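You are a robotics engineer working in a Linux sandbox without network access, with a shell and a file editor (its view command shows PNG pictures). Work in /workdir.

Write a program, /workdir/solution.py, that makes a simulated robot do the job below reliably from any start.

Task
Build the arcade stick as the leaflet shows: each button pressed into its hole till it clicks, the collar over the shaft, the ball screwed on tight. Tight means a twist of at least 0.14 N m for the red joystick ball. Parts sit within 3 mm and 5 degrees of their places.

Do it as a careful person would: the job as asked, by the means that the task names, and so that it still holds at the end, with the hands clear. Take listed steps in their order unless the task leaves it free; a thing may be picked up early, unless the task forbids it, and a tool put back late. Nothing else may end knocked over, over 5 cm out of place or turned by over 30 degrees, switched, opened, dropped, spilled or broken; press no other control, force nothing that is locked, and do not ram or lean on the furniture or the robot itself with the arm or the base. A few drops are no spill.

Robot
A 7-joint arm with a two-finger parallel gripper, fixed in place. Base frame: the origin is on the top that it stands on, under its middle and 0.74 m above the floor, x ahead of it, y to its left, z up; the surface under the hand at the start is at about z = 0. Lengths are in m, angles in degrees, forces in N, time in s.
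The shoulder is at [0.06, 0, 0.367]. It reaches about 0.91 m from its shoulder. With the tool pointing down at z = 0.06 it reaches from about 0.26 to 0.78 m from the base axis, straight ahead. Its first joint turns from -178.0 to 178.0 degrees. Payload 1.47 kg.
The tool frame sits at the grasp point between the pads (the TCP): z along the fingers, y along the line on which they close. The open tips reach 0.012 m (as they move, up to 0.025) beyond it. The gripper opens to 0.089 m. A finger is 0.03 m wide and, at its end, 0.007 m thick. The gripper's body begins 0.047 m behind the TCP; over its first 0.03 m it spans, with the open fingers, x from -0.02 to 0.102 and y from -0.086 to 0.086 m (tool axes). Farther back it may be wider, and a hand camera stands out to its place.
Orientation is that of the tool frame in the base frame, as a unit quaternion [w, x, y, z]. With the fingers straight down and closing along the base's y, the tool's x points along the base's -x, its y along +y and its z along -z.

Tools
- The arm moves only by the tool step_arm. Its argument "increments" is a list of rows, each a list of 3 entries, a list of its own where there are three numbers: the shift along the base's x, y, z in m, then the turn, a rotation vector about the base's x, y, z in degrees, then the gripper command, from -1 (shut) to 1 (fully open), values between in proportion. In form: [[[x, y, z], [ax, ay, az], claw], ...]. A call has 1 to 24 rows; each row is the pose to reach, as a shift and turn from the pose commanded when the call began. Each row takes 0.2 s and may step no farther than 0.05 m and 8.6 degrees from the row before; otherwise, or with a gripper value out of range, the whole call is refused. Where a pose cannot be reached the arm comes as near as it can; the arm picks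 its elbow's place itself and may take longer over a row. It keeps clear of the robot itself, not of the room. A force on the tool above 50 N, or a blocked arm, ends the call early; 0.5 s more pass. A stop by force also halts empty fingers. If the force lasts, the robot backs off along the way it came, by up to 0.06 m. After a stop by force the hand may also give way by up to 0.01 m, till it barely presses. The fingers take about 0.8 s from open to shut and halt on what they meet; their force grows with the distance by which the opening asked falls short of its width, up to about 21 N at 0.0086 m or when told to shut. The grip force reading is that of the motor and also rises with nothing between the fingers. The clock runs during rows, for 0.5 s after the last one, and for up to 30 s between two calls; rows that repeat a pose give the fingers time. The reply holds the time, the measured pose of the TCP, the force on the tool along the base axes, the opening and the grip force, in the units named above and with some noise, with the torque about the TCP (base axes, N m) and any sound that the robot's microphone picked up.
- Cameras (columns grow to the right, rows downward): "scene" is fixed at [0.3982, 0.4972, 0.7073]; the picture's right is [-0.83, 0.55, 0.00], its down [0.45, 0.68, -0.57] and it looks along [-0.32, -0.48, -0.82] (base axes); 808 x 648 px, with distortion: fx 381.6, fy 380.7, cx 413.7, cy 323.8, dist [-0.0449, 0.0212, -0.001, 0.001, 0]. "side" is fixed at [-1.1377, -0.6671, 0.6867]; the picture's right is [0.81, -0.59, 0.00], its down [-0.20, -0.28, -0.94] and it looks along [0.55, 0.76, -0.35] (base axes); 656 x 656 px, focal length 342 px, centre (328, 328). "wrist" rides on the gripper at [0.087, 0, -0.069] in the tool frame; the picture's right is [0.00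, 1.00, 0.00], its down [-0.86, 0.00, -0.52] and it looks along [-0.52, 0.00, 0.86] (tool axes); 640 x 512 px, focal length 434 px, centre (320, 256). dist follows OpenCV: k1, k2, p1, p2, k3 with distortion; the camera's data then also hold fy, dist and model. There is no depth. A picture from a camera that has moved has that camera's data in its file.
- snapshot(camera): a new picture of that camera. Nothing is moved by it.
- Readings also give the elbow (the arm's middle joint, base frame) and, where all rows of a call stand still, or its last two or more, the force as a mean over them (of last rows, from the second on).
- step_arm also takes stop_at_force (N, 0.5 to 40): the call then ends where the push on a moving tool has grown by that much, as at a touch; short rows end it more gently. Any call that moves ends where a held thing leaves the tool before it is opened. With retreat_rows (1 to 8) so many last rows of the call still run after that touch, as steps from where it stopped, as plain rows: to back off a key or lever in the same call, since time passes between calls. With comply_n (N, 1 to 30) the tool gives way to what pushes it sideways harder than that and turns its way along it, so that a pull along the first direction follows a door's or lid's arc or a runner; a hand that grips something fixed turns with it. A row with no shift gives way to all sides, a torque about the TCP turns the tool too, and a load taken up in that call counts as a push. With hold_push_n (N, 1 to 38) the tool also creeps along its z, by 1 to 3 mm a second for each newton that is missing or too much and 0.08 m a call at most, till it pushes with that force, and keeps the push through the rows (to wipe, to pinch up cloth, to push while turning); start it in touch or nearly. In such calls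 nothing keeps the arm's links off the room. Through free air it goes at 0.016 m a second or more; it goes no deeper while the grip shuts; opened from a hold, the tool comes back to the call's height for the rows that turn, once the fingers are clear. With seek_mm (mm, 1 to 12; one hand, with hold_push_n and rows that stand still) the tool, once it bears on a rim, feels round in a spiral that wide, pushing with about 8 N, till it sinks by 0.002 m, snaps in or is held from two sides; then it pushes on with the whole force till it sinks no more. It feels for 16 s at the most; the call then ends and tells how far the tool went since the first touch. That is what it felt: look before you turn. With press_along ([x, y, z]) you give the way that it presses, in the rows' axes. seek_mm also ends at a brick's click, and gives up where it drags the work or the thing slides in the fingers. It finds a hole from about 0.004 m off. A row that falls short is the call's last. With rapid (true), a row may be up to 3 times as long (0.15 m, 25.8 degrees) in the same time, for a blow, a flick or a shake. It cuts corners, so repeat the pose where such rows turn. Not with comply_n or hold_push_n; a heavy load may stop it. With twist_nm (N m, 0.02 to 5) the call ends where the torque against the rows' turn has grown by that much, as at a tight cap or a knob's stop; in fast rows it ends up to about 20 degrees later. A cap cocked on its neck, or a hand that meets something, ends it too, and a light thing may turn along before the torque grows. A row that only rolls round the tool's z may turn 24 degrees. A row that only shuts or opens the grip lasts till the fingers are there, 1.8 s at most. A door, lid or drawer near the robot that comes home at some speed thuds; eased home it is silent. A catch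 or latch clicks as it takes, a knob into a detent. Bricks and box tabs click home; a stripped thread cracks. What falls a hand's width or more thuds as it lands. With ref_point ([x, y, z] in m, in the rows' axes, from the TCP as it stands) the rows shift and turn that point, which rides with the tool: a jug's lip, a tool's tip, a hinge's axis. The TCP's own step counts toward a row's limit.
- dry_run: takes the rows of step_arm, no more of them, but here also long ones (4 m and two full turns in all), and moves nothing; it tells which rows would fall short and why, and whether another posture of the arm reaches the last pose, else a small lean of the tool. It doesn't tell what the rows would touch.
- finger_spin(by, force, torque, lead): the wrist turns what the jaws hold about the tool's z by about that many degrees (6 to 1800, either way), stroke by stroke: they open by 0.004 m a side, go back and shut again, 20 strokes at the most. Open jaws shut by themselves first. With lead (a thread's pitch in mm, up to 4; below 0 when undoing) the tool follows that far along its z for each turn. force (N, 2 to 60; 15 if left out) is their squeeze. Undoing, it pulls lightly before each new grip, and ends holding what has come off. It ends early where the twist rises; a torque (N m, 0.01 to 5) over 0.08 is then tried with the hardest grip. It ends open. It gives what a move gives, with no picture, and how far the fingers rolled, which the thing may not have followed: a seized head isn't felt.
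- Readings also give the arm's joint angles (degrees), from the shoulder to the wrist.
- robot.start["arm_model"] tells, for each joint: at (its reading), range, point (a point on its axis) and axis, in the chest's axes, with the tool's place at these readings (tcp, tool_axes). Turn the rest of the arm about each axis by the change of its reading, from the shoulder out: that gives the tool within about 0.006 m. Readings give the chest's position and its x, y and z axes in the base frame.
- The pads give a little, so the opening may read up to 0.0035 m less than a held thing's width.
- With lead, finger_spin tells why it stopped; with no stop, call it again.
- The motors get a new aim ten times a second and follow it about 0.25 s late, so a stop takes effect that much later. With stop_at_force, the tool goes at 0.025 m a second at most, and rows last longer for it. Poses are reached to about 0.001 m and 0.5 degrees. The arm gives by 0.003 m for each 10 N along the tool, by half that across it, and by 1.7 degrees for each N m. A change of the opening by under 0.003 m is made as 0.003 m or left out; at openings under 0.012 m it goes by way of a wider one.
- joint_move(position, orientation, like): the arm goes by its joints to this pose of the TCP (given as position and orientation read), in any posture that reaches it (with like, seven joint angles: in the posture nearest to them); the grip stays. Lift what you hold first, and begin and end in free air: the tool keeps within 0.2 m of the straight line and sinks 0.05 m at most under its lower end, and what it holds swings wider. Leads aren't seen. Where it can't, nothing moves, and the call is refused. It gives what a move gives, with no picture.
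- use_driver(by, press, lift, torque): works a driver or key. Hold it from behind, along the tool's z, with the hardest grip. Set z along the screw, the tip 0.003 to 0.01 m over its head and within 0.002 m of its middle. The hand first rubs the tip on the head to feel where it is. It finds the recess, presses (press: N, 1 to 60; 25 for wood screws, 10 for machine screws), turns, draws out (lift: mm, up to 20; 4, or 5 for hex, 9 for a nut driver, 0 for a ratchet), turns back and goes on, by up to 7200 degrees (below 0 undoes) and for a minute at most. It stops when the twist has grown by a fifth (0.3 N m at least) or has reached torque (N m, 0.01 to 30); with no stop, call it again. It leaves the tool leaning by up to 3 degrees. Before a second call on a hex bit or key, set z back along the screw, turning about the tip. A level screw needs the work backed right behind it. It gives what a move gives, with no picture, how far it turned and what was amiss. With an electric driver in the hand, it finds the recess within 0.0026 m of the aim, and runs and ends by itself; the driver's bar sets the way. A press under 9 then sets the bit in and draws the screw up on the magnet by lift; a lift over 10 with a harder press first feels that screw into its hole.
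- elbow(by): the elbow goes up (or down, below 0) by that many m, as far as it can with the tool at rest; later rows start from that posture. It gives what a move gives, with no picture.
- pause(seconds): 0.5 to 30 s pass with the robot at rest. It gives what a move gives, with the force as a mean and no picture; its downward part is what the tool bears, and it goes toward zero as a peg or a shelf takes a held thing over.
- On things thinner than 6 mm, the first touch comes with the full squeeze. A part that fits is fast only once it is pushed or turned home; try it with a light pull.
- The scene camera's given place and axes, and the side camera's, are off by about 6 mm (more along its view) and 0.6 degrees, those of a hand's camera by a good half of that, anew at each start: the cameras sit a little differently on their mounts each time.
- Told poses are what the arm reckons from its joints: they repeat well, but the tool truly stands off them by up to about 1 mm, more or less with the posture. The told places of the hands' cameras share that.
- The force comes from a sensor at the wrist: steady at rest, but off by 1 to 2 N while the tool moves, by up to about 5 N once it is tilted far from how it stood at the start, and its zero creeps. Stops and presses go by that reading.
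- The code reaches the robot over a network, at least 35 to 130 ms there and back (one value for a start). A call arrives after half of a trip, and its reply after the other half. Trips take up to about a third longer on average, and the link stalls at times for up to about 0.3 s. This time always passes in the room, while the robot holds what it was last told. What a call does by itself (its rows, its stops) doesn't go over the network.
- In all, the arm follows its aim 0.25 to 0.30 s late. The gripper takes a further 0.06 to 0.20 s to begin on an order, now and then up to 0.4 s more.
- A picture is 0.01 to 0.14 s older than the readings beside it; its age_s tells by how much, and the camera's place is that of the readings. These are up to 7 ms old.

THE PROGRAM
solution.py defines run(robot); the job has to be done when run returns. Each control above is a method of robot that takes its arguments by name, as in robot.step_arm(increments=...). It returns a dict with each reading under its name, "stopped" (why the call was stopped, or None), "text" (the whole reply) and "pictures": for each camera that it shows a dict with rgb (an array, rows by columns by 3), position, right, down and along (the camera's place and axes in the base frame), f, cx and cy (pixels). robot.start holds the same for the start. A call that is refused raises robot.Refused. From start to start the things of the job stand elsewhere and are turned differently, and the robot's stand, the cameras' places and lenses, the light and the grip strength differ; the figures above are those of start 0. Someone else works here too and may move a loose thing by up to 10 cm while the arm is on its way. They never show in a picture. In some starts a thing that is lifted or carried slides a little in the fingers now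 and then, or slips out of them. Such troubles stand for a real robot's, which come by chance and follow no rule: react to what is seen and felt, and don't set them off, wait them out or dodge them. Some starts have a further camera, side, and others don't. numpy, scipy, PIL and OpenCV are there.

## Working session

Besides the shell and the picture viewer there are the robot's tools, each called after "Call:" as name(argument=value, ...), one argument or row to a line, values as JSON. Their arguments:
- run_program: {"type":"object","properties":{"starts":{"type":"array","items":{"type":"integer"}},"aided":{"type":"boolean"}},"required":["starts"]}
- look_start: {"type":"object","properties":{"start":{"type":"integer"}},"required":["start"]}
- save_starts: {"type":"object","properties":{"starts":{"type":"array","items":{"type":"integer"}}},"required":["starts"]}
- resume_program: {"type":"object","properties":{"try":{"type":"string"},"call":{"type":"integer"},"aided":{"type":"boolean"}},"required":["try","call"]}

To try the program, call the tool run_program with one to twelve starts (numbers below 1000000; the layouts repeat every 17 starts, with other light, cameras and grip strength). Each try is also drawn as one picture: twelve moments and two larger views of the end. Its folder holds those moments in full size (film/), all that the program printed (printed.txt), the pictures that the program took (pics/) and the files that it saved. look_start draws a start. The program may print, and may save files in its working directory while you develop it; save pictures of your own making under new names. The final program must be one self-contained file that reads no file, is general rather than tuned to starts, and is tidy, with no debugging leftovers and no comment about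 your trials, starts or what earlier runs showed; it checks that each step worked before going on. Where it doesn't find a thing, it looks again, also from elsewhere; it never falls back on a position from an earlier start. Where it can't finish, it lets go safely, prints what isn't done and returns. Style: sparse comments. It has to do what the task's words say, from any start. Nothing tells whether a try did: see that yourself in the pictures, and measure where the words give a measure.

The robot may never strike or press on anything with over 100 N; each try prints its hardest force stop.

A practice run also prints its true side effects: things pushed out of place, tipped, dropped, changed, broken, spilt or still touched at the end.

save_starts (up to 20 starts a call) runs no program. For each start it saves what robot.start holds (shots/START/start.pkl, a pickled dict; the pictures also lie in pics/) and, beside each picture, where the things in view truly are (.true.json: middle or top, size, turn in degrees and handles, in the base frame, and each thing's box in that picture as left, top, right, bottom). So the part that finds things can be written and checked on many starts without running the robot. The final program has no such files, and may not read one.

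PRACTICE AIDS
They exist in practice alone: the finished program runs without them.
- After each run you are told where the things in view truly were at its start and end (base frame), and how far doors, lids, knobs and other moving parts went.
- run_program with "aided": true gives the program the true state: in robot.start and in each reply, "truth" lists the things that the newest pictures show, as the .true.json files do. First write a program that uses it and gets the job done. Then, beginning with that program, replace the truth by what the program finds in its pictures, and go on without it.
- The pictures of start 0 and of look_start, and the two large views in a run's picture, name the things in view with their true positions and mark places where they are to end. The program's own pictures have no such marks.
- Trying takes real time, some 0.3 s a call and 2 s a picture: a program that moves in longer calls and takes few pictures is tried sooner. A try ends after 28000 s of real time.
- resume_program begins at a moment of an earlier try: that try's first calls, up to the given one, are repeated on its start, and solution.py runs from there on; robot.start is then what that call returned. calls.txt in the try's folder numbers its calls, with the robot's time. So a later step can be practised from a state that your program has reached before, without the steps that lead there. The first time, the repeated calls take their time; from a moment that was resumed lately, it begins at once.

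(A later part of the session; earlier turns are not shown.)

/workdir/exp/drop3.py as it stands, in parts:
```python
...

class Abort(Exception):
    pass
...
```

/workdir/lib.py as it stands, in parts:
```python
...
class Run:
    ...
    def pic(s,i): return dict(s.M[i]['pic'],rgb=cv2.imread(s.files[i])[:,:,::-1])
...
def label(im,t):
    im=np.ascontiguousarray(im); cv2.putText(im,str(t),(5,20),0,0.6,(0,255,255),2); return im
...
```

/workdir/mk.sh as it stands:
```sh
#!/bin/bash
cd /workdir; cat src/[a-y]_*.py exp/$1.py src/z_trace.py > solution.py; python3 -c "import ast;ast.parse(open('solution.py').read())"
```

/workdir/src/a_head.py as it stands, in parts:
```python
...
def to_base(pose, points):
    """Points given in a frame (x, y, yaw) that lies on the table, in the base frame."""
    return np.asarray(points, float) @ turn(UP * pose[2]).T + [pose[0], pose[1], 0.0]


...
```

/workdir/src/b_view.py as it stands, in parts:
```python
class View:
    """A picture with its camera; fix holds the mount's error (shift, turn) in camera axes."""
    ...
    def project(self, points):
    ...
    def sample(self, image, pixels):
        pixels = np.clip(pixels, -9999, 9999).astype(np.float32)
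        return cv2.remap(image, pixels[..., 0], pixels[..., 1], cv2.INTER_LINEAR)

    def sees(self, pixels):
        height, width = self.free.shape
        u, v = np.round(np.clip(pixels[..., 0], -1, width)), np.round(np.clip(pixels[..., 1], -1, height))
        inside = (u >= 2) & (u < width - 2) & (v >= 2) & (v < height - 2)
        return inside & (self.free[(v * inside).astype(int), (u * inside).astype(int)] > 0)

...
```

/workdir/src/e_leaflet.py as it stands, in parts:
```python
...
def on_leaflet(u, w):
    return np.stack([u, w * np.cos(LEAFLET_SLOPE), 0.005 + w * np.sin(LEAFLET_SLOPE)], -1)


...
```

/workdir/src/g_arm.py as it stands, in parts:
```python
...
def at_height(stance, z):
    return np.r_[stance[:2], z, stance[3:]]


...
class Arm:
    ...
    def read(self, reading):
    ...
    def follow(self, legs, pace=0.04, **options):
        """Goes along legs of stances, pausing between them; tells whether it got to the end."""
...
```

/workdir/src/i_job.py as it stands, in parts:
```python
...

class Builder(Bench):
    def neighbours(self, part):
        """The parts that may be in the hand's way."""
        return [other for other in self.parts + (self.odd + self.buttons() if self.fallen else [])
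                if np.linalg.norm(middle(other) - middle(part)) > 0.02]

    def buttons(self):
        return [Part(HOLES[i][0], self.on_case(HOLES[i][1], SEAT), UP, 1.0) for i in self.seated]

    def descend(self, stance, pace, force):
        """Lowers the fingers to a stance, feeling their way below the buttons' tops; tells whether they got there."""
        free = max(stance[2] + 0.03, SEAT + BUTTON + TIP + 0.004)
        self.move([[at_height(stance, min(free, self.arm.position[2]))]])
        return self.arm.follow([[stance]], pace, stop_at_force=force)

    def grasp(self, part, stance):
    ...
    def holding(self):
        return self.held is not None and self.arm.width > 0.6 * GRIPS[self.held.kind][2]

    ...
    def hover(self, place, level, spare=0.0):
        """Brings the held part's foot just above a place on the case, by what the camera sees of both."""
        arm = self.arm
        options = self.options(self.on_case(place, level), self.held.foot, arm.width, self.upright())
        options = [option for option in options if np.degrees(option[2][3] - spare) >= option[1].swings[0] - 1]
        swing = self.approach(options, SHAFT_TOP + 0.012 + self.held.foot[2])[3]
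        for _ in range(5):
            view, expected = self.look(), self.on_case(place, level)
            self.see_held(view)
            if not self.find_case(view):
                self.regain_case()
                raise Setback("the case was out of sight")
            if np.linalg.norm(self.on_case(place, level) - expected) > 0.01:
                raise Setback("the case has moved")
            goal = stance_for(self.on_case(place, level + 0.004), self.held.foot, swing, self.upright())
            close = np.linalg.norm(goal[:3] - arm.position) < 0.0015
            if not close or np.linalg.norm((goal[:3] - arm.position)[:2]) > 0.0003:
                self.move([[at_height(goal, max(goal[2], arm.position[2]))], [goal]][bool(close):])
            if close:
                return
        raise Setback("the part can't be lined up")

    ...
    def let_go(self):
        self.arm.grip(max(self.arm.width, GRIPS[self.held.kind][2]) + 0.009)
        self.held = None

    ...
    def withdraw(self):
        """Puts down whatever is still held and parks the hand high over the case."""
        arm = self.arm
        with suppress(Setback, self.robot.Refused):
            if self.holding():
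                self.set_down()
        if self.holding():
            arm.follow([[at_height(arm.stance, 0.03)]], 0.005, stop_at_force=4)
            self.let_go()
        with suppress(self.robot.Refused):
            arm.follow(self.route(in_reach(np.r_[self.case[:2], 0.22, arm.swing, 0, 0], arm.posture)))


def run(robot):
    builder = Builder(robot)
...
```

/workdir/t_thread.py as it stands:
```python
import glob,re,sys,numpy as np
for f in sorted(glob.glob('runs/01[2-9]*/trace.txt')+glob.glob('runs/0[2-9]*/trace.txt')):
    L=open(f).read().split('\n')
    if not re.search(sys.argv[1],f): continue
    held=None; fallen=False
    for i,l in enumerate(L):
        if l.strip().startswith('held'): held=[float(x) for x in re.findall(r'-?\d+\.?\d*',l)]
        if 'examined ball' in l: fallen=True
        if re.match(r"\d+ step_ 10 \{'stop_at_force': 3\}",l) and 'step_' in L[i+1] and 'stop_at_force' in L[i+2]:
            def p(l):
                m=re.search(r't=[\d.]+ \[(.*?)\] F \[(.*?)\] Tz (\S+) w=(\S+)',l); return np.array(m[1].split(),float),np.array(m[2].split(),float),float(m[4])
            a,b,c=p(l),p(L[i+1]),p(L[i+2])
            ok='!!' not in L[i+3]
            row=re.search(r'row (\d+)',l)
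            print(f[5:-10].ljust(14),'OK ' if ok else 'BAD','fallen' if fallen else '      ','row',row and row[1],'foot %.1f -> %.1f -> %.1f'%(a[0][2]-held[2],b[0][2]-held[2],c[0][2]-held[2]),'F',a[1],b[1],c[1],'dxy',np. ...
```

Call:
run_program(
  starts=[112,113,114,115,116,117,118,119,120,121,122,123],
)

```text
start 112: the program ran to its end; ended at 488 s after 257 calls; force stops 0; side effects: none; picture: runs/020_start112/film.png
truly, at the start (base frame, m): arcade stick case middle [0.338, -0.148, 0.041], turned -137.0 degrees; white dust collar middle [0.547, 0.02, 0.013], turned -141.0 degrees; red joystick ball middle [0.602, 0.066, 0.022], turned -141.0 degrees; large red snap-in button middle [0.532, 0.151, 0.02], turned -141.0 degrees; large blue snap-in button middle [0.512, 0.062, 0.02], turned -141.0 degrees; large green snap-in button middle [0.146, -0.229, 0.02], turned -135.0 degrees; large red snap-in button middle [0.477, 0.105, 0.02], turned -141.0 degrees; large blue snap-in button middle [0.567, 0.108, 0.02], turned -141.0 degrees; large green snap-in button middle [0.095, -0.28, 0.02], turned -135.0 degrees; small yellow snap-in button middle [0.189, -0.297, 0.02], turned -96.0 degrees; small white snap-in button middle [0.17, -0.365, 0.02], turned -58.0 degrees; stick parts tray middle [0.539, 0.085, 0.007], turned -141.0 degrees; arcade stick leaflet middle [0.534, -0.269, 0.133], turned -136.0 degrees; yellow t-shirt middle [0.683, 0.26, 0.032], its own corners (two of the hem, then the upper outer ends) [[0.736, 0.319, 0.001], [0.691, 0.262, 0.001], [0.579, 0.295, 0.001], [0.776, 0.244, 0.001]], the middle of its top edge [0.608, 0.216, 0.005], 20% lying open
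truly, at the end (base frame, m): arcade stick case middle [0.339, -0.148, 0.041], turned -137.0 degrees; white dust collar middle [0.392, -0.08, 0.057], turned -154.0 degrees; red joystick ball middle [0.392, -0.081, 0.092], turned -93.0 degrees; large red snap-in button middle [0.301, -0.189, 0.042], turned 163.0 degrees; large blue snap-in button middle [0.237, -0.186, 0.042], turned 168.0 degrees; large green snap-in button middle [0.27, -0.157, 0.042], turned -103.0 degrees; large red snap-in button middle [0.296, -0.12, 0.042], turned 176.0 degrees; large blue snap-in button middle [0.326, -0.152, 0.042], turned 175.0 degrees; large green snap-in button middle [0.267, -0.218, 0.042], turned -98.0 degrees; small yellow snap-in button middle [0.336, -0.227, 0.042], turned -66.0 degrees; small white snap-in button middle [0.304, -0.257, 0.042], turned -37.0 degrees; arcade stick leaflet middle [0.534, -0.269, 0.133], turned -136.0 degrees; button tray middle [0.159, -0.293, 0.006], turned -135.0 degrees; stick parts tray middle [0.54, 0.085, 0.007], turned -141.0 degrees
done
real 992 s, cpu 47 s

start 113: the program ran to its end; ended at 586 s after 319 calls; force stops 0; side effects: none; picture: runs/020_start113/film.png
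truly, at the start (base frame, m): arcade stick case middle [0.432, -0.306, 0.041], turned 168.0 degrees; white dust collar middle [0.649, -0.375, 0.013], turned 180.0 degrees; red joystick ball middle [0.721, -0.375, 0.022], turned 180.0 degrees; large red snap-in button middle [0.721, -0.265, 0.02], turned 180.0 degrees; large blue snap-in button middle [0.649, -0.32, 0.02], turned 180.0 degrees; large green snap-in button middle [0.172, -0.273, 0.02], turned 173.0 degrees; large red snap-in button middle [0.649, -0.265, 0.02], turned 180.0 degrees; large blue snap-in button middle [0.721, -0.32, 0.02], turned 180.0 degrees; large green snap-in button middle [0.1, -0.265, 0.02], turned 173.0 degrees; small yellow snap-in button middle [0.138, -0.372, 0.02], turned -138.0 degrees; small white snap-in button middle [0.129, -0.321, 0.02], turned 66.0 degrees; arcade stick leaflet middle [0.462, -0.547, 0.133], turned 178.0 degrees; stick parts tray middle [0.685, -0.32, 0.007], turned 180.0 degrees
truly, at the end (base frame, m): arcade stick case middle [0.432, -0.305, 0.041], turned 168.0 degrees; white dust collar middle [0.518, -0.311, 0.057], turned 142.0 degrees; red joystick ball middle [0.517, -0.311, 0.092], turned -177.0 degrees; large red snap-in button middle [0.43, -0.254, 0.042], turned -157.0 degrees; large blue snap-in button middle [0.343, -0.244, 0.042], turned -161.0 degrees; large green snap-in button middle [0.385, -0.255, 0.042], turned -158.0 degrees; large red snap-in button middle [0.376, -0.298, 0.042], turned 179.0 degrees; large blue snap-in button middle [0.421, -0.297, 0.042], turned 164.0 degrees; large green snap-in button middle [0.333, -0.287, 0.042], turned -161.0 degrees; small yellow snap-in button middle [0.365, -0.349, 0.042], turned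 -114.0 degrees; small white snap-in button middle [0.322, -0.34, 0.042], turned 87.0 degrees; arcade stick leaflet middle [0.462, -0.547, 0.133], turned 178.0 degrees; stick parts tray middle [0.685, -0.32, 0.007], turned 180.0 degrees; button tray middle [0.13, -0.324, 0.006], turned 173.0 degrees
blue button: the hand didn't get there (stopped in row 8: the held thing left the tool; the commanded pose is now the measured one)
done
real 1131 s, cpu 74 s

start 114: the program ran to its end; ended at 488 s after 245 calls; force stops 0; side effects: none; picture: runs/020_start114/film.png
truly, at the start (base frame, m): arcade stick case middle [0.364, -0.107, 0.041], turned -139.0 degrees; white dust collar middle [0.541, 0.009, 0.013], turned -135.0 degrees; red joystick ball middle [0.592, 0.06, 0.022], turned -135.0 degrees; large red snap-in button middle [0.514, 0.137, 0.02], turned -135.0 degrees; large blue snap-in button middle [0.502, 0.048, 0.02], turned -135.0 degrees; large green snap-in button middle [0.171, -0.226, 0.02], turned -140.0 degrees; large red snap-in button middle [0.463, 0.086, 0.02], turned -135.0 degrees; large blue snap-in button middle [0.553, 0.099, 0.02], turned -135.0 degrees; large green snap-in button middle [0.116, -0.272, 0.02], turned -140.0 degrees; small yellow snap-in button middle [0.206, -0.268, 0.02], turned -140.0 degrees; small white snap-in button middle [0.176, -0.338, 0.02], turned 123.0 degrees; stick parts tray middle [0.528, 0.073, 0.007], turned -135.0 degrees; yellow t-shirt middle [0.683, 0.26, 0.032], its own corners (two of the hem, then the upper outer ends) [[0.736, 0.319, 0.001], [0.691, 0.262, 0.001], [0.579, 0.295, 0.001], [0.776, 0.244, 0.001]], the middle of its top edge [0.608, 0.216, 0.005],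 20% lying open
truly, at the end (base frame, m): arcade stick case middle [0.364, -0.107, 0.041], turned -139.0 degrees; white dust collar middle [0.421, -0.042, 0.057], turned -142.0 degrees; red joystick ball middle [0.421, -0.042, 0.092], turned -157.0 degrees; large red snap-in button middle [0.324, -0.146, 0.042], turned -180.0 degrees; large blue snap-in button middle [0.261, -0.14, 0.042], turned 180.0 degrees; large green snap-in button middle [0.296, -0.113, 0.042], turned -99.0 degrees; large red snap-in button middle [0.323, -0.076, 0.042], turned -158.0 degrees; large blue snap-in button middle [0.351, -0.11, 0.042], turned -165.0 degrees; large green snap-in button middle [0.29, -0.173, 0.042], turned -103.0 degrees; small yellow snap-in button middle [0.358, -0.186, 0.042], turned -112.0 degrees; small white snap-in button middle [0.325, -0.214, 0.042], turned 131.0 degrees; arcade stick leaflet middle [0.536, -0.262, 0.133], turned -130.0 degrees; stick parts tray middle [0.528, 0.073, 0.007], turned -135.0 degrees; button tray middle [0.179, -0.291, 0.006], turned -140.0 degrees
done
real 993 s, cpu 33 s

start 115: the program ran to its end; ended at 477 s after 248 calls; force stops 0; side effects: none; picture: runs/020_start115/film.png
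truly, at the start (base frame, m): arcade stick case middle [0.316, -0.137, 0.041], turned -134.0 degrees; white dust collar middle [0.477, 0.017, 0.013], turned -135.0 degrees; red joystick ball middle [0.528, 0.068, 0.022], turned -135.0 degrees; large red snap-in button middle [0.45, 0.146, 0.02], turned -135.0 degrees; large blue snap-in button middle [0.438, 0.056, 0.02], turned -135.0 degrees; large green snap-in button middle [0.086, -0.337, 0.02], turned -113.0 degrees; large red snap-in button middle [0.399, 0.095, 0.02], turned -135.0 degrees; large blue snap-in button middle [0.489, 0.107, 0.02], turned -135.0 degrees; large green snap-in button middle [0.125, -0.271, 0.02], turned -34.0 degrees; small yellow snap-in button middle [0.091, -0.236, 0.02], turned -125.0 degrees; small white snap-in button middle [0.049, -0.295, 0.02], turned -125.0 degrees; stick parts tray middle [0.463, 0.081, 0.007], turned -135.0 degrees; arcade stick leaflet middle [0.489, -0.266, 0.133], turned -137.0 degrees; yellow t-shirt middle [0.613, 0.26, 0.032], its own corners (two of the hem, then the upper outer ends) [[0.665, 0.319, 0.001], [0.62, 0.262, 0.001], [0.508, 0.295, 0.001], [0.706, 0.244, 0.001]], the middle of its top edge [0.538, 0.216, 0.005], 20% lying open
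truly, at the end (base frame, m): arcade stick case middle [0.316, -0.137, 0.041], turned -134.0 degrees; white dust collar middle [0.367, -0.068, 0.057], turned -149.0 degrees; red joystick ball middle [0.366, -0.068, 0.092], turned -148.0 degrees; large red snap-in button middle [0.28, -0.181, 0.042], turned 167.0 degrees; large blue snap-in button middle [0.217, -0.181, 0.042], turned 169.0 degrees; large green snap-in button middle [0.249, -0.211, 0.042], turned -78.0 degrees; large red snap-in button middle [0.272, -0.111, 0.042], turned -167.0 degrees; large blue snap-in button middle [0.304, -0.142, 0.042], turned 175.0 degrees; large green snap-in button middle [0.249, -0.15, 0.042], turned -3.0 degrees; small yellow snap-in button middle [0.318, -0.216, 0.042], turned -78.0 degrees; small white snap-in button middle [0.288, -0.248, 0.042], turned -82.0 degrees; arcade stick leaflet middle [0.489, -0.266, 0.133], turned -137.0 degrees; stick parts tray middle [0.463, 0.081, 0.007], turned -135.0 degrees; button tray middle [0.07, -0.265, 0.006], turned -125.0 degrees
done
real 920 s, cpu 34 s

start 116: the program ran to its end; ended at 488 s after 244 calls; force stops 0; side effects: none; picture: runs/020_start116/film.png
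truly, at the start (base frame, m): arcade stick case middle [0.304, 0.11, 0.041], turned -96.0 degrees; white dust collar middle [0.373, 0.367, 0.013], turned -90.0 degrees; red joystick ball middle [0.373, 0.439, 0.022], turned -90.0 degrees; large red snap-in button middle [0.263, 0.439, 0.02], turned -90.0 degrees; large blue snap-in button middle [0.318, 0.367, 0.02], turned -90.0 degrees; large green snap-in button middle [0.286, -0.098, 0.02], turned -101.0 degrees; large red snap-in button middle [0.263, 0.367, 0.02], turned -90.0 degrees; large blue snap-in button middle [0.318, 0.439, 0.02], turned -90.0 degrees; large green snap-in button middle [0.272, -0.169, 0.02], turned -101.0 degrees; small yellow snap-in button middle [0.34, -0.108, 0.02], turned -101.0 degrees; small white snap-in button middle [0.357, -0.172, 0.02], turned -48.0 degrees; arcade stick leaflet middle [0.567, 0.109, 0.133], turned -87.0 degrees
truly, at the end (base frame, m): arcade stick case middle [0.304, 0.11, 0.041], turned -96.0 degrees; white dust collar middle [0.301, 0.197, 0.057], turned -98.0 degrees; red joystick ball middle [0.301, 0.196, 0.092], turned -39.0 degrees; large red snap-in button middle [0.302, 0.054, 0.042], turned -145.0 degrees; large blue snap-in button middle [0.251, 0.016, 0.042], turned -142.0 degrees; large green snap-in button middle [0.258, 0.059, 0.042], turned -61.0 degrees; large red snap-in button middle [0.253, 0.104, 0.042], turned -119.0 degrees; large blue snap-in button middle [0.296, 0.099, 0.042], turned -128.0 degrees; large green snap-in button middle [0.295, 0.011, 0.042], turned -63.0 degrees; small yellow snap-in button middle [0.353, 0.049, 0.042], turned -60.0 degrees; small white snap-in button middle [0.349, 0.005, 0.042], turned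 -18.0 degrees; arcade stick leaflet middle [0.567, 0.109, 0.133], turned -87.0 degrees; button tray middle [0.333, -0.144, 0.006], turned -101.0 degrees; stick parts tray middle [0.318, 0.403, 0.007], turned -90.0 degrees
done
real 976 s, cpu 35 s

start 117: the program ran to its end; ended at 492 s after 248 calls; force stops 0; side effects: none; picture: runs/020_start117/film.png
truly, at the start (base frame, m): arcade stick case middle [0.253, -0.141, 0.041], turned -155.0 degrees; white dust collar middle [0.477, -0.054, 0.013], turned -135.0 degrees; red joystick ball middle [0.528, -0.003, 0.022], turned -135.0 degrees; large red snap-in button middle [0.45, 0.075, 0.02], turned -135.0 degrees; large blue snap-in button middle [0.438, -0.015, 0.02], turned -135.0 degrees; large green snap-in button middle [0.075, -0.3, 0.02], turned -135.0 degrees; large red snap-in button middle [0.399, 0.024, 0.02], turned -135.0 degrees; large blue snap-in button middle [0.489, 0.036, 0.02], turned -135.0 degrees; large green snap-in button middle [0.024, -0.351, 0.02], turned -135.0 degrees; small yellow snap-in button middle [0.114, -0.339, 0.02], turned -135.0 degrees; small white snap-in button middle [0.091, -0.392, 0.02], turned -2.0 degrees; stick parts tray middle [0.463, 0.011, 0.007], turned -135.0 degrees; yellow t-shirt middle [0.613, 0.189, 0.032], its own corners (two of the hem, then the upper outer ends) [[0.665, 0.248, 0.001], [0.62, 0.191, 0.001], [0.508, 0.224, 0.001], [0.706, 0.174, 0.001]], the middle of its top edge [0.538, 0.146, 0.005], 20% lying open; arcade stick leaflet middle [0.394, -0.373, 0.133], turned -140.0 degrees; yellow filament spool middle [0.835, 0.015, 0.09], turned -150.0 degrees; black filament spool middle [0.838, 0.017, 0.03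], turned -110.0 degrees
truly, at the end (base frame, m): arcade stick case middle [0.253, -0.141, 0.041], turned -155.0 degrees; white dust collar middle [0.325, -0.094, 0.057], turned -145.0 degrees; red joystick ball middle [0.325, -0.095, 0.092], turned -148.0 degrees; large red snap-in button middle [0.204, -0.168, 0.042], turned 152.0 degrees; large blue snap-in button middle [0.145, -0.145, 0.042], turned -116.0 degrees; large green snap-in button middle [0.185, -0.128, 0.042], turned -112.0 degrees; large red snap-in button middle [0.221, -0.101, 0.042], turned -172.0 degrees; large blue snap-in button middle [0.24, -0.141, 0.042], turned -179.0 degrees; large green snap-in button middle [0.163, -0.185, 0.042], turned -149.0 degrees; small yellow snap-in button middle [0.226, -0.215, 0.042], turned -102.0 degrees; small white snap-in button middle [0.186, -0.234, 0.042], turned 25.0 degrees; arcade stick leaflet middle [0.394, -0.373, 0.133], turned -140.0 degrees; stick parts tray middle [0.463, 0.011, 0.007], turned -135.0 degrees; button tray middle [0.088, -0.364, 0.006], turned -135.0 degrees
done
real 970 s, cpu 33 s

start 118: the program ran to its end; ended at 494 s after 252 calls; force stops 0; side effects: none; picture: runs/020_start118/film.png
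truly, at the start (base frame, m): arcade stick case middle [0.442, 0.017, 0.041], turned -149.0 degrees; white dust collar middle [0.653, 0.123, 0.013], turned -135.0 degrees; red joystick ball middle [0.704, 0.174, 0.022], turned -135.0 degrees; large red snap-in button middle [0.627, 0.252, 0.02], turned -135.0 degrees; large blue snap-in button middle [0.615, 0.162, 0.02], turned -135.0 degrees; large green snap-in button middle [0.252, -0.123, 0.02], turned -135.0 degrees; large red snap-in button middle [0.576, 0.201, 0.02], turned -135.0 degrees; large blue snap-in button middle [0.665, 0.213, 0.02], turned -135.0 degrees; large green snap-in button middle [0.201, -0.174, 0.02], turned -135.0 degrees; small yellow snap-in button middle [0.287, -0.245, 0.02], turned 115.0 degrees; small white snap-in button middle [0.32, -0.189, 0.02], turned 118.0 degrees; arcade stick leaflet middle [0.637, -0.195, 0.133], turned -136.0 degrees; button tray middle [0.265, -0.187, 0.006], turned -135.0 degrees; stick parts tray middle [0.64, 0.187, 0.007], turned -135.0 degrees
truly, at the end (base frame, m): arcade stick case middle [0.442, 0.017, 0.041], turned -149.0 degrees; white dust collar middle [0.509, 0.071, 0.057], turned -140.0 degrees; red joystick ball middle [0.508, 0.071, 0.092], turned -137.0 degrees; large red snap-in button middle [0.406, 0.053, 0.042], turned -155.0 degrees; large blue snap-in button middle [0.335, 0.0, 0.042], turned -150.0 degrees; large green snap-in button middle [0.373, 0.022, 0.042], turned -93.0 degrees; large red snap-in button middle [0.396, -0.016, 0.042], turned -161.0 degrees; large blue snap-in button middle [0.429, 0.016, 0.042], turned -165.0 degrees; large green snap-in button middle [0.358, -0.037, 0.042], turned -61.0 degrees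; small yellow snap-in button middle [0.423, -0.06, 0.042], turned 153.0 degrees; small white snap-in button middle [0.386, -0.083, 0.042], turned 135.0 degrees; arcade stick leaflet middle [0.637, -0.195, 0.133], turned -136.0 degrees; stick parts tray middle [0.64, 0.187, 0.007], turned -135.0 degrees; button tray middle [0.265, -0.187, 0.006], turned -135.0 degrees
done
real 947 s, cpu 36 s

start 119: the program ran to its end; ended at 488 s after 243 calls; force stops 0; side effects: none; picture: runs/020_start119/film.png
truly, at the start (base frame, m): arcade stick case middle [0.327, -0.028, 0.041], turned -133.0 degrees; white dust collar middle [0.547, 0.088, 0.013], turned -135.0 degrees; red joystick ball middle [0.598, 0.138, 0.022], turned -135.0 degrees; large red snap-in button middle [0.52, 0.216, 0.02], turned -135.0 degrees; large blue snap-in button middle [0.508, 0.126, 0.02], turned -135.0 degrees; large green snap-in button middle [0.137, -0.165, 0.02], turned -122.0 degrees; large red snap-in button middle [0.47, 0.165, 0.02], turned -135.0 degrees; large blue snap-in button middle [0.559, 0.177, 0.02], turned -135.0 degrees; large green snap-in button middle [0.098, -0.225, 0.02], turned -122.0 degrees; small yellow snap-in button middle [0.183, -0.194, 0.02], turned -122.0 degrees; small white snap-in button middle [0.191, -0.257, 0.02], turned 84.0 degrees; stick parts tray middle [0.534, 0.152, 0.007], turned -135.0 degrees; yellow t-shirt middle [0.683, 0.33, 0.032], its own corners (two of the hem, then the upper outer ends) [[0.736, 0.39, 0.001], [0.691, 0.333, 0.001], [0.579, 0.365, 0.001], [0.776, 0.315, 0.001]], the middle of its top edge [0.608, 0.287, 0.005], 20% lying open
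truly, at the end (base frame, m): arcade stick case middle [0.327, -0.028, 0.041], turned -133.0 degrees; white dust collar middle [0.375, 0.043, 0.057], turned -136.0 degrees; red joystick ball middle [0.375, 0.043, 0.092], turned -140.0 degrees; large red snap-in button middle [0.292, -0.072, 0.042], turned -172.0 degrees; large blue snap-in button middle [0.228, -0.073, 0.042], turned -161.0 degrees; large green snap-in button middle [0.259, -0.042, 0.042], turned -145.0 degrees; large red snap-in button middle [0.282, -0.003, 0.042], turned -156.0 degrees; large blue snap-in button middle [0.314, -0.033, 0.042], turned -166.0 degrees; large green snap-in button middle [0.261, -0.103, 0.042], turned -71.0 degrees; small yellow snap-in button middle [0.33, -0.107, 0.042], turned -87.0 degrees; small white snap-in button middle [0.3, -0.14, 0.042], turned 120.0 degrees; arcade stick leaflet middle [0.55, -0.174, 0.133], turned -130.0 degrees; button tray middle [0.164, -0.224, 0.006], turned -122.0 degrees; stick parts tray middle [0.534, 0.152, 0.007], turned -135.0 degrees
done
real 974 s, cpu 33 s

start 120: the program ran to its end; ended at 476 s after 243 calls; force stops 0; side effects: none; picture: runs/020_start120/film.png
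truly, at the start (base frame, m): arcade stick case middle [0.299, -0.219, 0.041], turned -130.0 degrees; white dust collar middle [0.465, -0.064, 0.013], turned -133.0 degrees; red joystick ball middle [0.514, -0.012, 0.022], turned -133.0 degrees; large red snap-in button middle [0.435, 0.064, 0.02], turned -133.0 degrees; large blue snap-in button middle [0.425, -0.026, 0.02], turned -133.0 degrees; large green snap-in button middle [0.089, -0.315, 0.02], turned -137.0 degrees; large red snap-in button middle [0.385, 0.012, 0.02], turned -133.0 degrees; large blue snap-in button middle [0.474, 0.026, 0.02], turned -133.0 degrees; large green snap-in button middle [0.036, -0.364, 0.02], turned -137.0 degrees; small yellow snap-in button middle [0.134, -0.399, 0.02], turned -57.0 degrees; small white snap-in button middle [0.074, -0.405, 0.02], turned -137.0 degrees; stick parts tray middle [0.45, 0.0, 0.007], turned -133.0 degrees; arcade stick leaflet middle [0.5, -0.336, 0.133], turned -135.0 degrees; yellow t-shirt middle [0.613, 0.189, 0.032], its own corners (two of the hem, then the upper outer ends) [[0.665, 0.248, 0.001], [0.62, 0.191, 0.001], [0.508, 0.224, 0.001], [0.706, 0.174, 0.001]], the middle of its top edge [0.538, 0.146, 0.005], 20% lying open; yellow filament spool middle [0.835, 0.015, 0.09], turned -150.0 degrees; black filament spool middle [0.838, 0.017, 0.03], turned -110.0 degrees
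truly, at the end (base frame, m): arcade stick case middle [0.299, -0.218, 0.041], turned -130.0 degrees; white dust collar middle [0.344, -0.146, 0.057], turned -150.0 degrees; red joystick ball middle [0.344, -0.145, 0.092], turned -112.0 degrees; large red snap-in button middle [0.266, -0.264, 0.042], turned 162.0 degrees; large blue snap-in button middle [0.202, -0.268, 0.042], turned 169.0 degrees; large green snap-in button middle [0.232, -0.235, 0.042], turned -102.0 degrees; large red snap-in button middle [0.253, -0.195, 0.042], turned 175.0 degrees; large blue snap-in button middle [0.286, -0.223, 0.042], turned -180.0 degrees; large green snap-in button middle [0.236, -0.296, 0.042], turned -103.0 degrees; small yellow snap-in button middle [0.306, -0.297, 0.042], turned -29.0 degrees; small white snap-in button middle [0.277, -0.331, 0.042], turned -104.0 degrees; arcade stick leaflet middle [0.5, -0.336, 0.133], turned -135.0 degrees; button tray middle [0.1, -0.38, 0.006], turned -137.0 degrees; stick parts tray middle [0.45, 0.0, 0.007], turned -133.0 degrees
done
real 930 s, cpu 35 s

start 121: the program ran to its end; ended at 573 s after 243 calls; force stops 0; side effects: none; picture: runs/020_start121/film.png
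truly, at the start (base frame, m): arcade stick case middle [0.265, 0.003, 0.041], turned -103.0 degrees; white dust collar middle [0.374, 0.252, 0.013], turned -91.0 degrees; red joystick ball middle [0.375, 0.324, 0.022], turned -91.0 degrees; large red snap-in button middle [0.265, 0.326, 0.02], turned -91.0 degrees; large blue snap-in button middle [0.319, 0.253, 0.02], turned -91.0 degrees; large green snap-in button middle [0.265, -0.209, 0.02], turned -90.0 degrees; large red snap-in button middle [0.264, 0.254, 0.02], turned -91.0 degrees; large blue snap-in button middle [0.32, 0.325, 0.02], turned -91.0 degrees; large green snap-in button middle [0.265, -0.281, 0.02], turned -90.0 degrees; small yellow snap-in button middle [0.372, -0.275, 0.02], turned 2.0 degrees; small white snap-in button middle [0.32, -0.281, 0.02], turned -90.0 degrees; stick parts tray middle [0.319, 0.289, 0.007], turned -91.0 degrees; arcade stick leaflet middle [0.543, -0.022, 0.133], turned -87.0 degrees; yellow filament spool middle [0.58, 0.551, 0.09], turned -105.0 degrees; yellow t-shirt middle [0.299, 0.517, 0.032], its own corners (two of the hem, then the upper outer ends) [[0.294, 0.596, 0.001], [0.303, 0.524, 0.001], [0.201, 0.468, 0.001], [0.376, 0.572, 0.001]], the middle of its top edge [0.277, 0.433, 0.005], 20% lying open; black filament spool middle [0.58, 0.555, 0.03], turned -65.0 degrees
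truly, at the end (base frame, m): arcade stick case middle [0.266, 0.002, 0.041], turned -104.0 degrees; white dust collar middle [0.274, 0.087, 0.057], turned -110.0 degrees; red joystick ball middle [0.274, 0.087, 0.092], turned -97.0 degrees; large red snap-in button middle [0.257, -0.054, 0.042], turned -165.0 degrees; large blue snap-in button middle [0.202, -0.086, 0.042], turned -87.0 degrees; large green snap-in button middle [0.214, -0.044, 0.042], turned -3.0 degrees; large red snap-in button middle [0.215, 0.002, 0.042], turned -96.0 degrees; large blue snap-in button middle [0.257, -0.009, 0.042], turned -147.0 degrees; large green snap-in button middle [0.245, -0.096, 0.042], turned 0.0 degrees; small yellow snap-in button middle [0.307, -0.066, 0.042], turned 21.0 degrees; small white snap-in button middle [0.297, -0.109, 0.042], turned -75.0 degrees; arcade stick leaflet middle [0.543, -0.022, 0.133], turned -87.0 degrees; button tray middle [0.32, -0.245, 0.006], turned -90.0 degrees; stick parts tray middle [0.319, 0.289, 0.007], turned -91.0 degrees
done
real 1094 s, cpu 32 s

start 122: the program ran to its end; ended at 485 s after 245 calls; force stops 0; side effects: none; picture: runs/020_start122/film.png
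truly, at the start (base frame, m): arcade stick case middle [0.295, 0.209, 0.041], turned -85.0 degrees; white dust collar middle [0.375, 0.449, 0.013], turned -90.0 degrees; red joystick ball middle [0.375, 0.521, 0.022], turned -90.0 degrees; large red snap-in button middle [0.265, 0.521, 0.02], turned -90.0 degrees; large blue snap-in button middle [0.32, 0.449, 0.02], turned -90.0 degrees; large green snap-in button middle [0.271, -0.008, 0.02], turned -92.0 degrees; large red snap-in button middle [0.265, 0.449, 0.02], turned -90.0 degrees; large blue snap-in button middle [0.32, 0.521, 0.02], turned -90.0 degrees; large green snap-in button middle [0.268, -0.08, 0.02], turned -92.0 degrees; small yellow snap-in button middle [0.374, -0.1, 0.02], turned -156.0 degrees; small white snap-in button middle [0.362, -0.031, 0.02], turned 87.0 degrees; arcade stick leaflet middle [0.553, 0.208, 0.133], turned -91.0 degrees; button tray middle [0.324, -0.046, 0.006], turned -92.0 degrees
truly, at the end (base frame, m): arcade stick case middle [0.294, 0.209, 0.041], turned -85.0 degrees; white dust collar middle [0.275, 0.293, 0.057], turned -90.0 degrees; red joystick ball middle [0.275, 0.293, 0.092], turned -88.0 degrees; large red snap-in button middle [0.303, 0.154, 0.042], turned -127.0 degrees; large blue snap-in button middle [0.261, 0.106, 0.042], turned -123.0 degrees; large green snap-in button middle [0.259, 0.15, 0.042], turned -49.0 degrees; large red snap-in button middle [0.246, 0.193, 0.042], turned -111.0 degrees; large blue snap-in button middle [0.289, 0.196, 0.042], turned -112.0 degrees; large green snap-in button middle [0.305, 0.11, 0.042], turned -50.0 degrees; small yellow snap-in button middle [0.355, 0.158, 0.042], turned -111.0 degrees; small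 white snap-in button middle [0.359, 0.114, 0.042], turned 109.0 degrees; arcade stick leaflet middle [0.553, 0.208, 0.133], turned -91.0 degrees; button tray middle [0.324, -0.046, 0.006], turned -92.0 degrees; stick parts tray middle [0.32, 0.485, 0.007], turned -90.0 degrees
done
real 955 s, cpu 35 s

start 123: the program ran to its end; ended at 483 s after 248 calls; force stops 0; side effects: none; picture: runs/020_start123/film.png
truly, at the start (base frame, m): arcade stick case middle [0.283, 0.212, 0.041], turned -105.0 degrees; white dust collar middle [0.374, 0.472, 0.013], turned -89.0 degrees; red joystick ball middle [0.373, 0.544, 0.022], turned -89.0 degrees; large red snap-in button middle [0.263, 0.543, 0.02], turned -89.0 degrees; large blue snap-in button middle [0.319, 0.472, 0.02], turned -89.0 degrees; large green snap-in button middle [0.27, -0.021, 0.02], turned -80.0 degrees; large red snap-in button middle [0.264, 0.471, 0.02], turned -89.0 degrees; large blue snap-in button middle [0.318, 0.544, 0.02], turned -89.0 degrees; large green snap-in button middle [0.282, -0.092, 0.02], turned -80.0 degrees; small yellow snap-in button middle [0.37, -0.006, 0.02], turned 61.0 degrees; small white snap-in button middle [0.336, -0.083, 0.02], turned -80.0 degrees; arcade stick leaflet middle [0.584, 0.224, 0.133], turned -88.0 degrees; button tray middle [0.33, -0.047, 0.006], turned -80.0 degrees
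truly, at the end (base frame, m): arcade stick case middle [0.283, 0.212, 0.041], turned -105.0 degrees; white dust collar middle [0.293, 0.297, 0.057], turned -96.0 degrees; red joystick ball middle [0.294, 0.297, 0.092], turned -93.0 degrees; large red snap-in button middle [0.232, 0.213, 0.042], turned -153.0 degrees; large blue snap-in button middle [0.216, 0.126, 0.042], turned -118.0 degrees; large green snap-in button middle [0.259, 0.115, 0.042], turned -50.0 degrees; large red snap-in button middle [0.272, 0.157, 0.042], turned -121.0 degrees; large blue snap-in button middle [0.274, 0.202, 0.042], turned -86.0 degrees; large green snap-in button middle [0.23, 0.168, 0.042], turned -18.0 degrees; small yellow snap-in button middle [0.323, 0.143, 0.042], turned 83.0 degrees; small white snap-in button middle [0.311, 0.101, 0.042], turned -44.0 degrees; arcade stick leaflet middle [0.584, 0.224, 0.133], turned -88.0 degrees; button tray middle [0.33, -0.047, 0.006], turned -80.0 degrees; stick parts tray middle [0.319, 0.507, 0.007], turned -89.0 degrees
done
real 935 s, cpu 35 s
```

```bash
cd /workdir; cat > check.sh <<'EOF'
#!/bin/bash
for r in runs/$1*; do f=$r/trace.txt
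echo "${r#runs/} heard: $(grep -o "heard: [a-z, ]*" $f | sort | uniq -c | tr -s ' ' | tr '\n' ';') | spins $(grep -c ' finge ' $f) last: $(grep ' finge ' $f | tail -1 | sed 's/.*J \[[^]]*\]//' | cut -c1-170) | maxF $(grep -o 'F \[[^]]*\]' $f | tr -d 'F[]' | awk '{m=sqrt($1*$1+$2*$2+$3*$3); if(m>M)M=m} END{printf "%.0f",M}')"
done
EOF
chmod +x check.sh; ./check.sh 020; grep ' finge ' runs/020_start121/trace.txt | cut -c1-500; grep ' finge ' runs/020_start120/trace.txt | cut -c1-500; python3 t_thread.py 020 | cut -c1-120; grep ">> press" runs/020_start121/trace.txt
```

```text
020_start112 heard:  8 heard: snap; | spins 3 last:  the twist at the wrist rose to the torque asked for ['fingers rolled: 133.0', 'strokes: 3'] | maxF 25
020_start113 heard:  8 heard: snap; | spins 3 last:  the twist at the wrist rose to the torque asked for ['fingers rolled: 133.0', 'strokes: 3'] | maxF 20
020_start114 heard:  8 heard: snap; | spins 3 last:  the twist at the wrist rose to the torque asked for ['fingers rolled: 134.0', 'strokes: 3'] | maxF 26
020_start115 heard:  8 heard: snap; | spins 3 last:  the twist at the wrist rose to the torque asked for ['fingers rolled: 108.0', 'strokes: 3'] | maxF 28
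020_start116 heard:  8 heard: snap; | spins 3 last:  the twist at the wrist rose to the torque asked for ['fingers rolled: 127.0', 'strokes: 3'] | maxF 27
020_start117 heard:  8 heard: snap; | spins 3 last:  the twist at the wrist rose to the torque asked for ['fingers rolled: 108.0', 'strokes: 3'] | maxF 30
020_start118 heard:  8 heard: snap; | spins 3 last:  the twist at the wrist rose to the torque asked for ['fingers rolled: 84.0', 'strokes: 3'] | maxF 28
020_start119 heard:  8 heard: snap; | spins 3 last:  the twist at the wrist rose to the torque asked for ['fingers rolled: 134.0', 'strokes: 3'] | maxF 27
020_start120 heard:  8 heard: snap; | spins 3 last:  the twist at the wrist rose to the torque asked for ['fingers rolled: 133.0', 'strokes: 3'] | maxF 20
020_start121 heard:  8 heard: snap; | spins 4 last:  the twist at the wrist rose to the torque asked for ['fingers rolled: 489.0', 'strokes: 5'] | maxF 26
020_start122 heard:  8 heard: snap; | spins 3 last:  the twist at the wrist rose to the torque asked for ['fingers rolled: 133.0', 'strokes: 3'] | maxF 24
020_start123 heard:  8 heard: snap; | spins 3 last:  the twist at the wrist rose to the torque asked for ['fingers rolled: 134.0', 'strokes: 3'] | maxF 30
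236 finge 0 {'by': 1080, 'force': 20, 'torque': 0.2, 'lead': 1.15} t=395.4 [273.1  87.7 112.6] F [-0.2 -0.1  0.4] Tz 0.0 w=50.0 J [11, 10, 11, 147, 176, -22, 174]  ['fingers rolled: 345.0', 'strokes: 9']
237 finge 0 {'by': 1080, 'force': 20, 'torque': 0.2, 'lead': 1.15} t=457.7 [273.5  87.  112.2] F [-0.6  0.1  0.6] Tz -0.01 w=50.4 J [13, 9, 10, 148, 176, -21, 168]  ['fingers rolled: 345.0', 'strokes: 8']
238 finge 0 {'by': 1080, 'force': 20, 'torque': 0.2, 'lead': 1.15} t=519.6 [273.8  86.9 108.9] F [-0.6  0.3  0.7] Tz 0.0 w=50.4 J [14, 10, 8, 147, 175, -21, 149]  ['fingers rolled: 880.0', 'strokes: 6']
239 finge 0 {'by': 1080, 'force': 20, 'torque': 0.2, 'lead': 1.15} t=568.2 [274.   86.7 107.3] F [-0.4  0.2  0.4] Tz 0.0 w=50.4 J [-6, 12, 34, 148, 161, -21, 71] the twist at the wrist rose to the torque asked for ['fingers rolled: 489.0', 'strokes: 5']
237 finge 0 {'by': 1080, 'force': 20, 'torque': 0.2, 'lead': 1.15} t=384.4 [ 343.8 -144.4  109.6] F [-0.3  0.3 -0.1] Tz 0.0 w=50.7 J [-30, 23, 4, 127, 176, -30, 154]  ['fingers rolled: 1020.0', 'strokes: 7']
238 finge 0 {'by': 1080, 'force': 20, 'torque': 0.2, 'lead': 1.15} t=446.4 [ 344.1 -144.8  106.6] F [0.1 0.2 0.4] Tz 0.0 w=50.7 J [-31, 23, 5, 127, 176, -29, 154]  ['fingers rolled: 900.0', 'strokes: 6']
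239 finge 0 {'by': 1080, 'force': 20, 'torque': 0.2, 'lead': 1.15} t=471.1 [ 344.2 -144.4  106.7] F [0.1 0.2 0.2] Tz -0.01 w=50.7 J [-49, 25, 28, 129, 157, -30, 84] the twist at the wrist rose to the torque asked for ['fingers rolled: 133.0', 'strokes: 3']
020_start112   OK         row 8 foot 80.9 -> 80.7 -> 80.7 F [-0.5  1.2  1.4] [-2.2  3.8  3.4] [-0.5  1.1  0.1] dxy [0.2 
020_start113   OK         row 7 foot 81.3 -> 81.1 -> 81.1 F [-0.1  0.  -0.6] [-3.7  1.2  2.2] [-4.6  1.6  0.1] dxy [4.9 
020_start114   OK         row 7 foot 82.4 -> 81.0 -> 81.0 F [-0.5 -0.5 -0.2] [0.4 2.5 2.7] [ 1.   2.7 -0.1] dxy [0.7 0.6
020_start115   OK         row 8 foot 80.9 -> 80.7 -> 80.7 F [-0.9  0.3  0.2] [-1.1  0.3  2.9] [-0.6  0.1 -0.6] dxy [-0.4
020_start116   OK         row 7 foot 80.8 -> 80.5 -> 80.5 F [-0.6 -0.2 -0.8] [-3.6 -1.1  1.2] [-1.4 -0.7 -0.1] dxy [0.2 
020_start117   OK         row 8 foot 81.0 -> 80.7 -> 80.7 F [-1.2  0.7  0.7] [0.5 2.8 3.2] [ 1.1  2.8 -0.4] dxy [0.5 0.1
020_start118   OK         row 6 foot 81.3 -> 81.0 -> 81.0 F [ 0.9  0.7 -2.4] [-3.6  1.3  2.5] [-1.8  0.9 -0.4] dxy [0.  
020_start119   OK         row 7 foot 81.6 -> 81.3 -> 81.3 F [0.  0.1 0.4] [-3.8 -2.4  4.5] [-1.4 -0.8  0. ] dxy [-0.1 -0
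020_start120   OK         row 7 foot 80.9 -> 80.3 -> 80.3 F [-0.4  0.1 -4.2] [1.8 2.3 2.9] [0.4 1.2 0.3] dxy [0.2 0.6] w
020_start121   OK         row 7 foot 81.0 -> 80.9 -> 80.9 F [-1.   0.7  1.8] [-0.4 -0.2  0.5] [-0.5 -0.4  0.4] dxy [ 0.3
020_start122   OK         row 7 foot 81.8 -> 81.3 -> 81.4 F [-0.1  0.5 -0.8] [-1.4 -2.6  3.8] [-0.6 -2.1 -1.5] dxy [ 0.7
020_start123   OK         row 7 foot 81.2 -> 80.9 -> 80.9 F [ 0.3  2.  -0.2] [0.  0.4 0.7] [0.  0.2 0. ] dxy [-0.3  0.4]
>> press (0.1, 0.056) 0.05997346508060627
>> press (0.056, 0.056) 0.060007004619214356
>> press (0.012, -0.05) 0.06011245757469118
>> press (0.056, 0.004) 0.05965628038047811
>> press (0.1, -0.042) 0.06006931190918294
>> press (0.012, -0.006) 0.05982888382630188
>> press (0.056, -0.04) 0.060049340937929505
>> press (0.1, 0.002) 0.05972509432992035
```

```bash
cd /workdir && cat > t_leaf3.py <<'EOF'
exec(open('/workdir/lib.py').read())
import os
ims=[]
for n in ['018_start%d'%s for s in range(107,112)]+['020_start%d'%s for s in range(112,124)]:
    R=Run(n); leaf=R.M[-1]['state']['leaflet']
    u,w=np.meshgrid(np.linspace(0.21,-0.21,400)*-1,np.linspace(0.30,0,286))
    P=to_base(leaf,on_leaflet(u,w)); best=None
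    for i,m in enumerate(R.M):
        if R.files[i] is None or i>8: continue
        v=View(R.pic(i), R.M[-1]['state']['fix'] if m['cam']=='wrist' else None); px=v.project(P)
        s=v.sees(px); area=abs(cv2.contourArea(cv2.convexHull(px[s].astype(np.float32)))) if s.sum()>10 else 0
        sc=area*s.mean()**2
        if best is None or sc>best[0]: best=(sc,v.sample(v.rgb,px))
    im=(255*(best[1]/max(best[1].max(),1))**0.9).astype(np.uint8)[:,:,::-1]
    ims.append(label(im,n[-3:]))
ims.append(ims[0]*0)
cv2.imwrite('v/m.jpg',np.vstack([np.hstack(ims[i:i+3]) for i in range(0,18,3)]))
EOF
python3 t_leaf3.py
```

```text
(no output)
```

View /workdir/v/m.jpg

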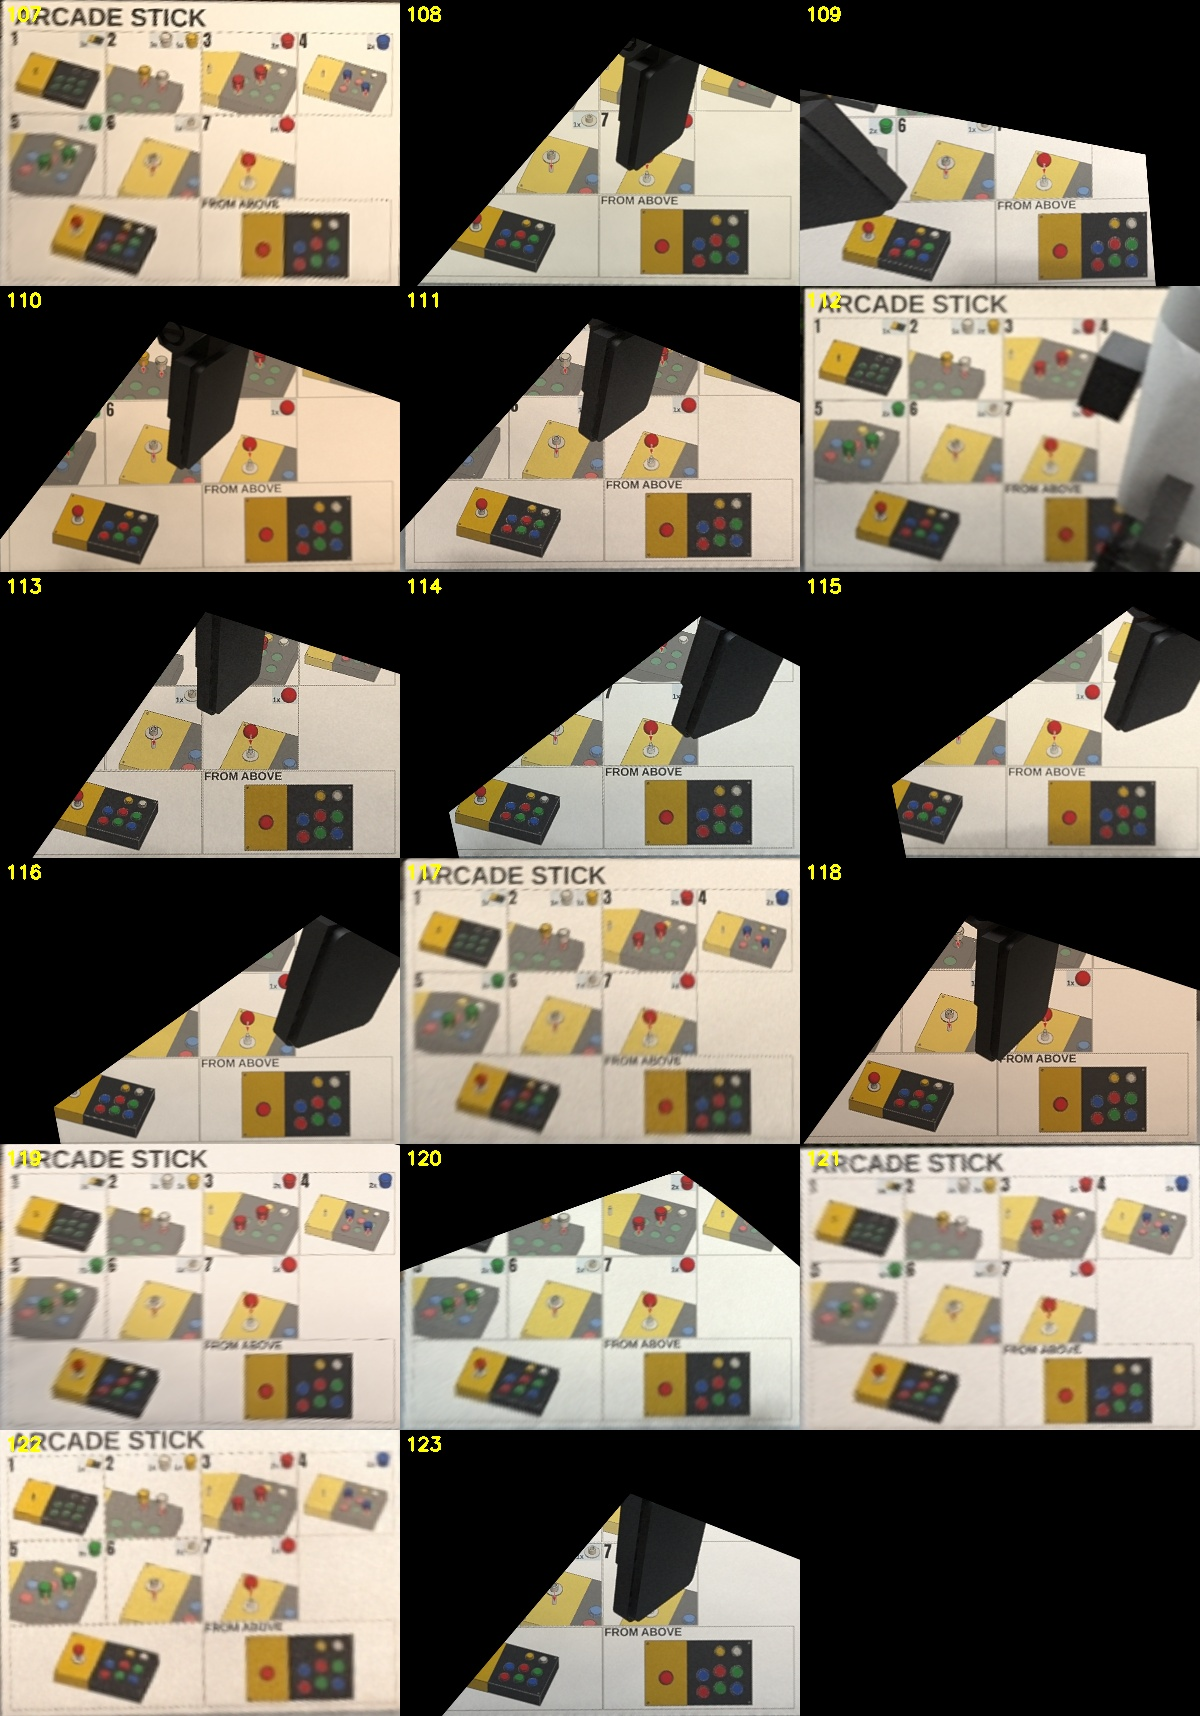

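```bash
cd /workdir && python3 - <<'EOF'
def sub(f, a, b):
    s = open(f).read(); assert s.count(a) == 1, (f, a, s.count(a)); open(f, 'w').write(s.replace(a, b))
J = 'src/i_job.py'; H = 'src/h_bench.py'
sub(J, '''class Builder(Bench):
    def neighbours''', '''class Builder(Bench):
    """The steps of the build."""

    def __init__(self, robot):
        super().__init__(robot)
        self.grasped, self.begun = None, False

    def neighbours''')
sub(J, '''        for _ in range(5):
            arm.read(self.robot.finger_spin(''', '''        for _ in range(8):
            arm.read(self.robot.finger_spin(''')
sub(J, '''        if self.holding():
            arm.follow([[at_height(arm.stance, 0.03)]], 0.005, stop_at_force=4)
            self.let_go()
        with suppress(self.robot.Refused):
''', '''        with suppress(self.robot.Refused):
            if self.holding():
                arm.follow([[at_height(arm.stance, 0.03)]], 0.005, stop_at_force=4)
                self.let_go()
''')
s = open('exp/drop3.py').read()
open('exp/drop4.py', 'w').write(s[:s.index('class Abort')])
EOF
rm -rf src_bak_020; cp -r src src_bak_020; ./mk.sh drop4; tail -75 src/i_job.py | tail -32
```

```text
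                if attempt and kind:
                    self.recover(kind, attempt % 3 == 0)
                step(self.begun and self.held is None)
                return True
            except (Setback, self.robot.Refused) as setback:
                print(f"{name}: {setback}")
                self.failed.append(self.chosen)
        return False

    def withdraw(self):
        """Puts down whatever is still held and parks the hand high over the case."""
        arm = self.arm
        with suppress(Setback, self.robot.Refused):
            if self.holding():
                self.set_down()
        with suppress(self.robot.Refused):
            if self.holding():
                arm.follow([[at_height(arm.stance, 0.03)]], 0.005, stop_at_force=4)
                self.let_go()
            arm.follow(self.route(in_reach(np.r_[self.case[:2], 0.22, arm.swing, 0, 0], arm.posture)))


def run(robot):
    builder = Builder(robot)
    if not builder.carry_out("survey", None, lambda again: builder.survey()):
        print("not done: the whole job")
        return
    steps = list(builder.steps())
    while steps and builder.carry_out(*steps[0]):
        steps.pop(0)
    builder.withdraw()
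    print("not done: " + ", ".join(name for name, _, _ in steps) if steps else "done")
```

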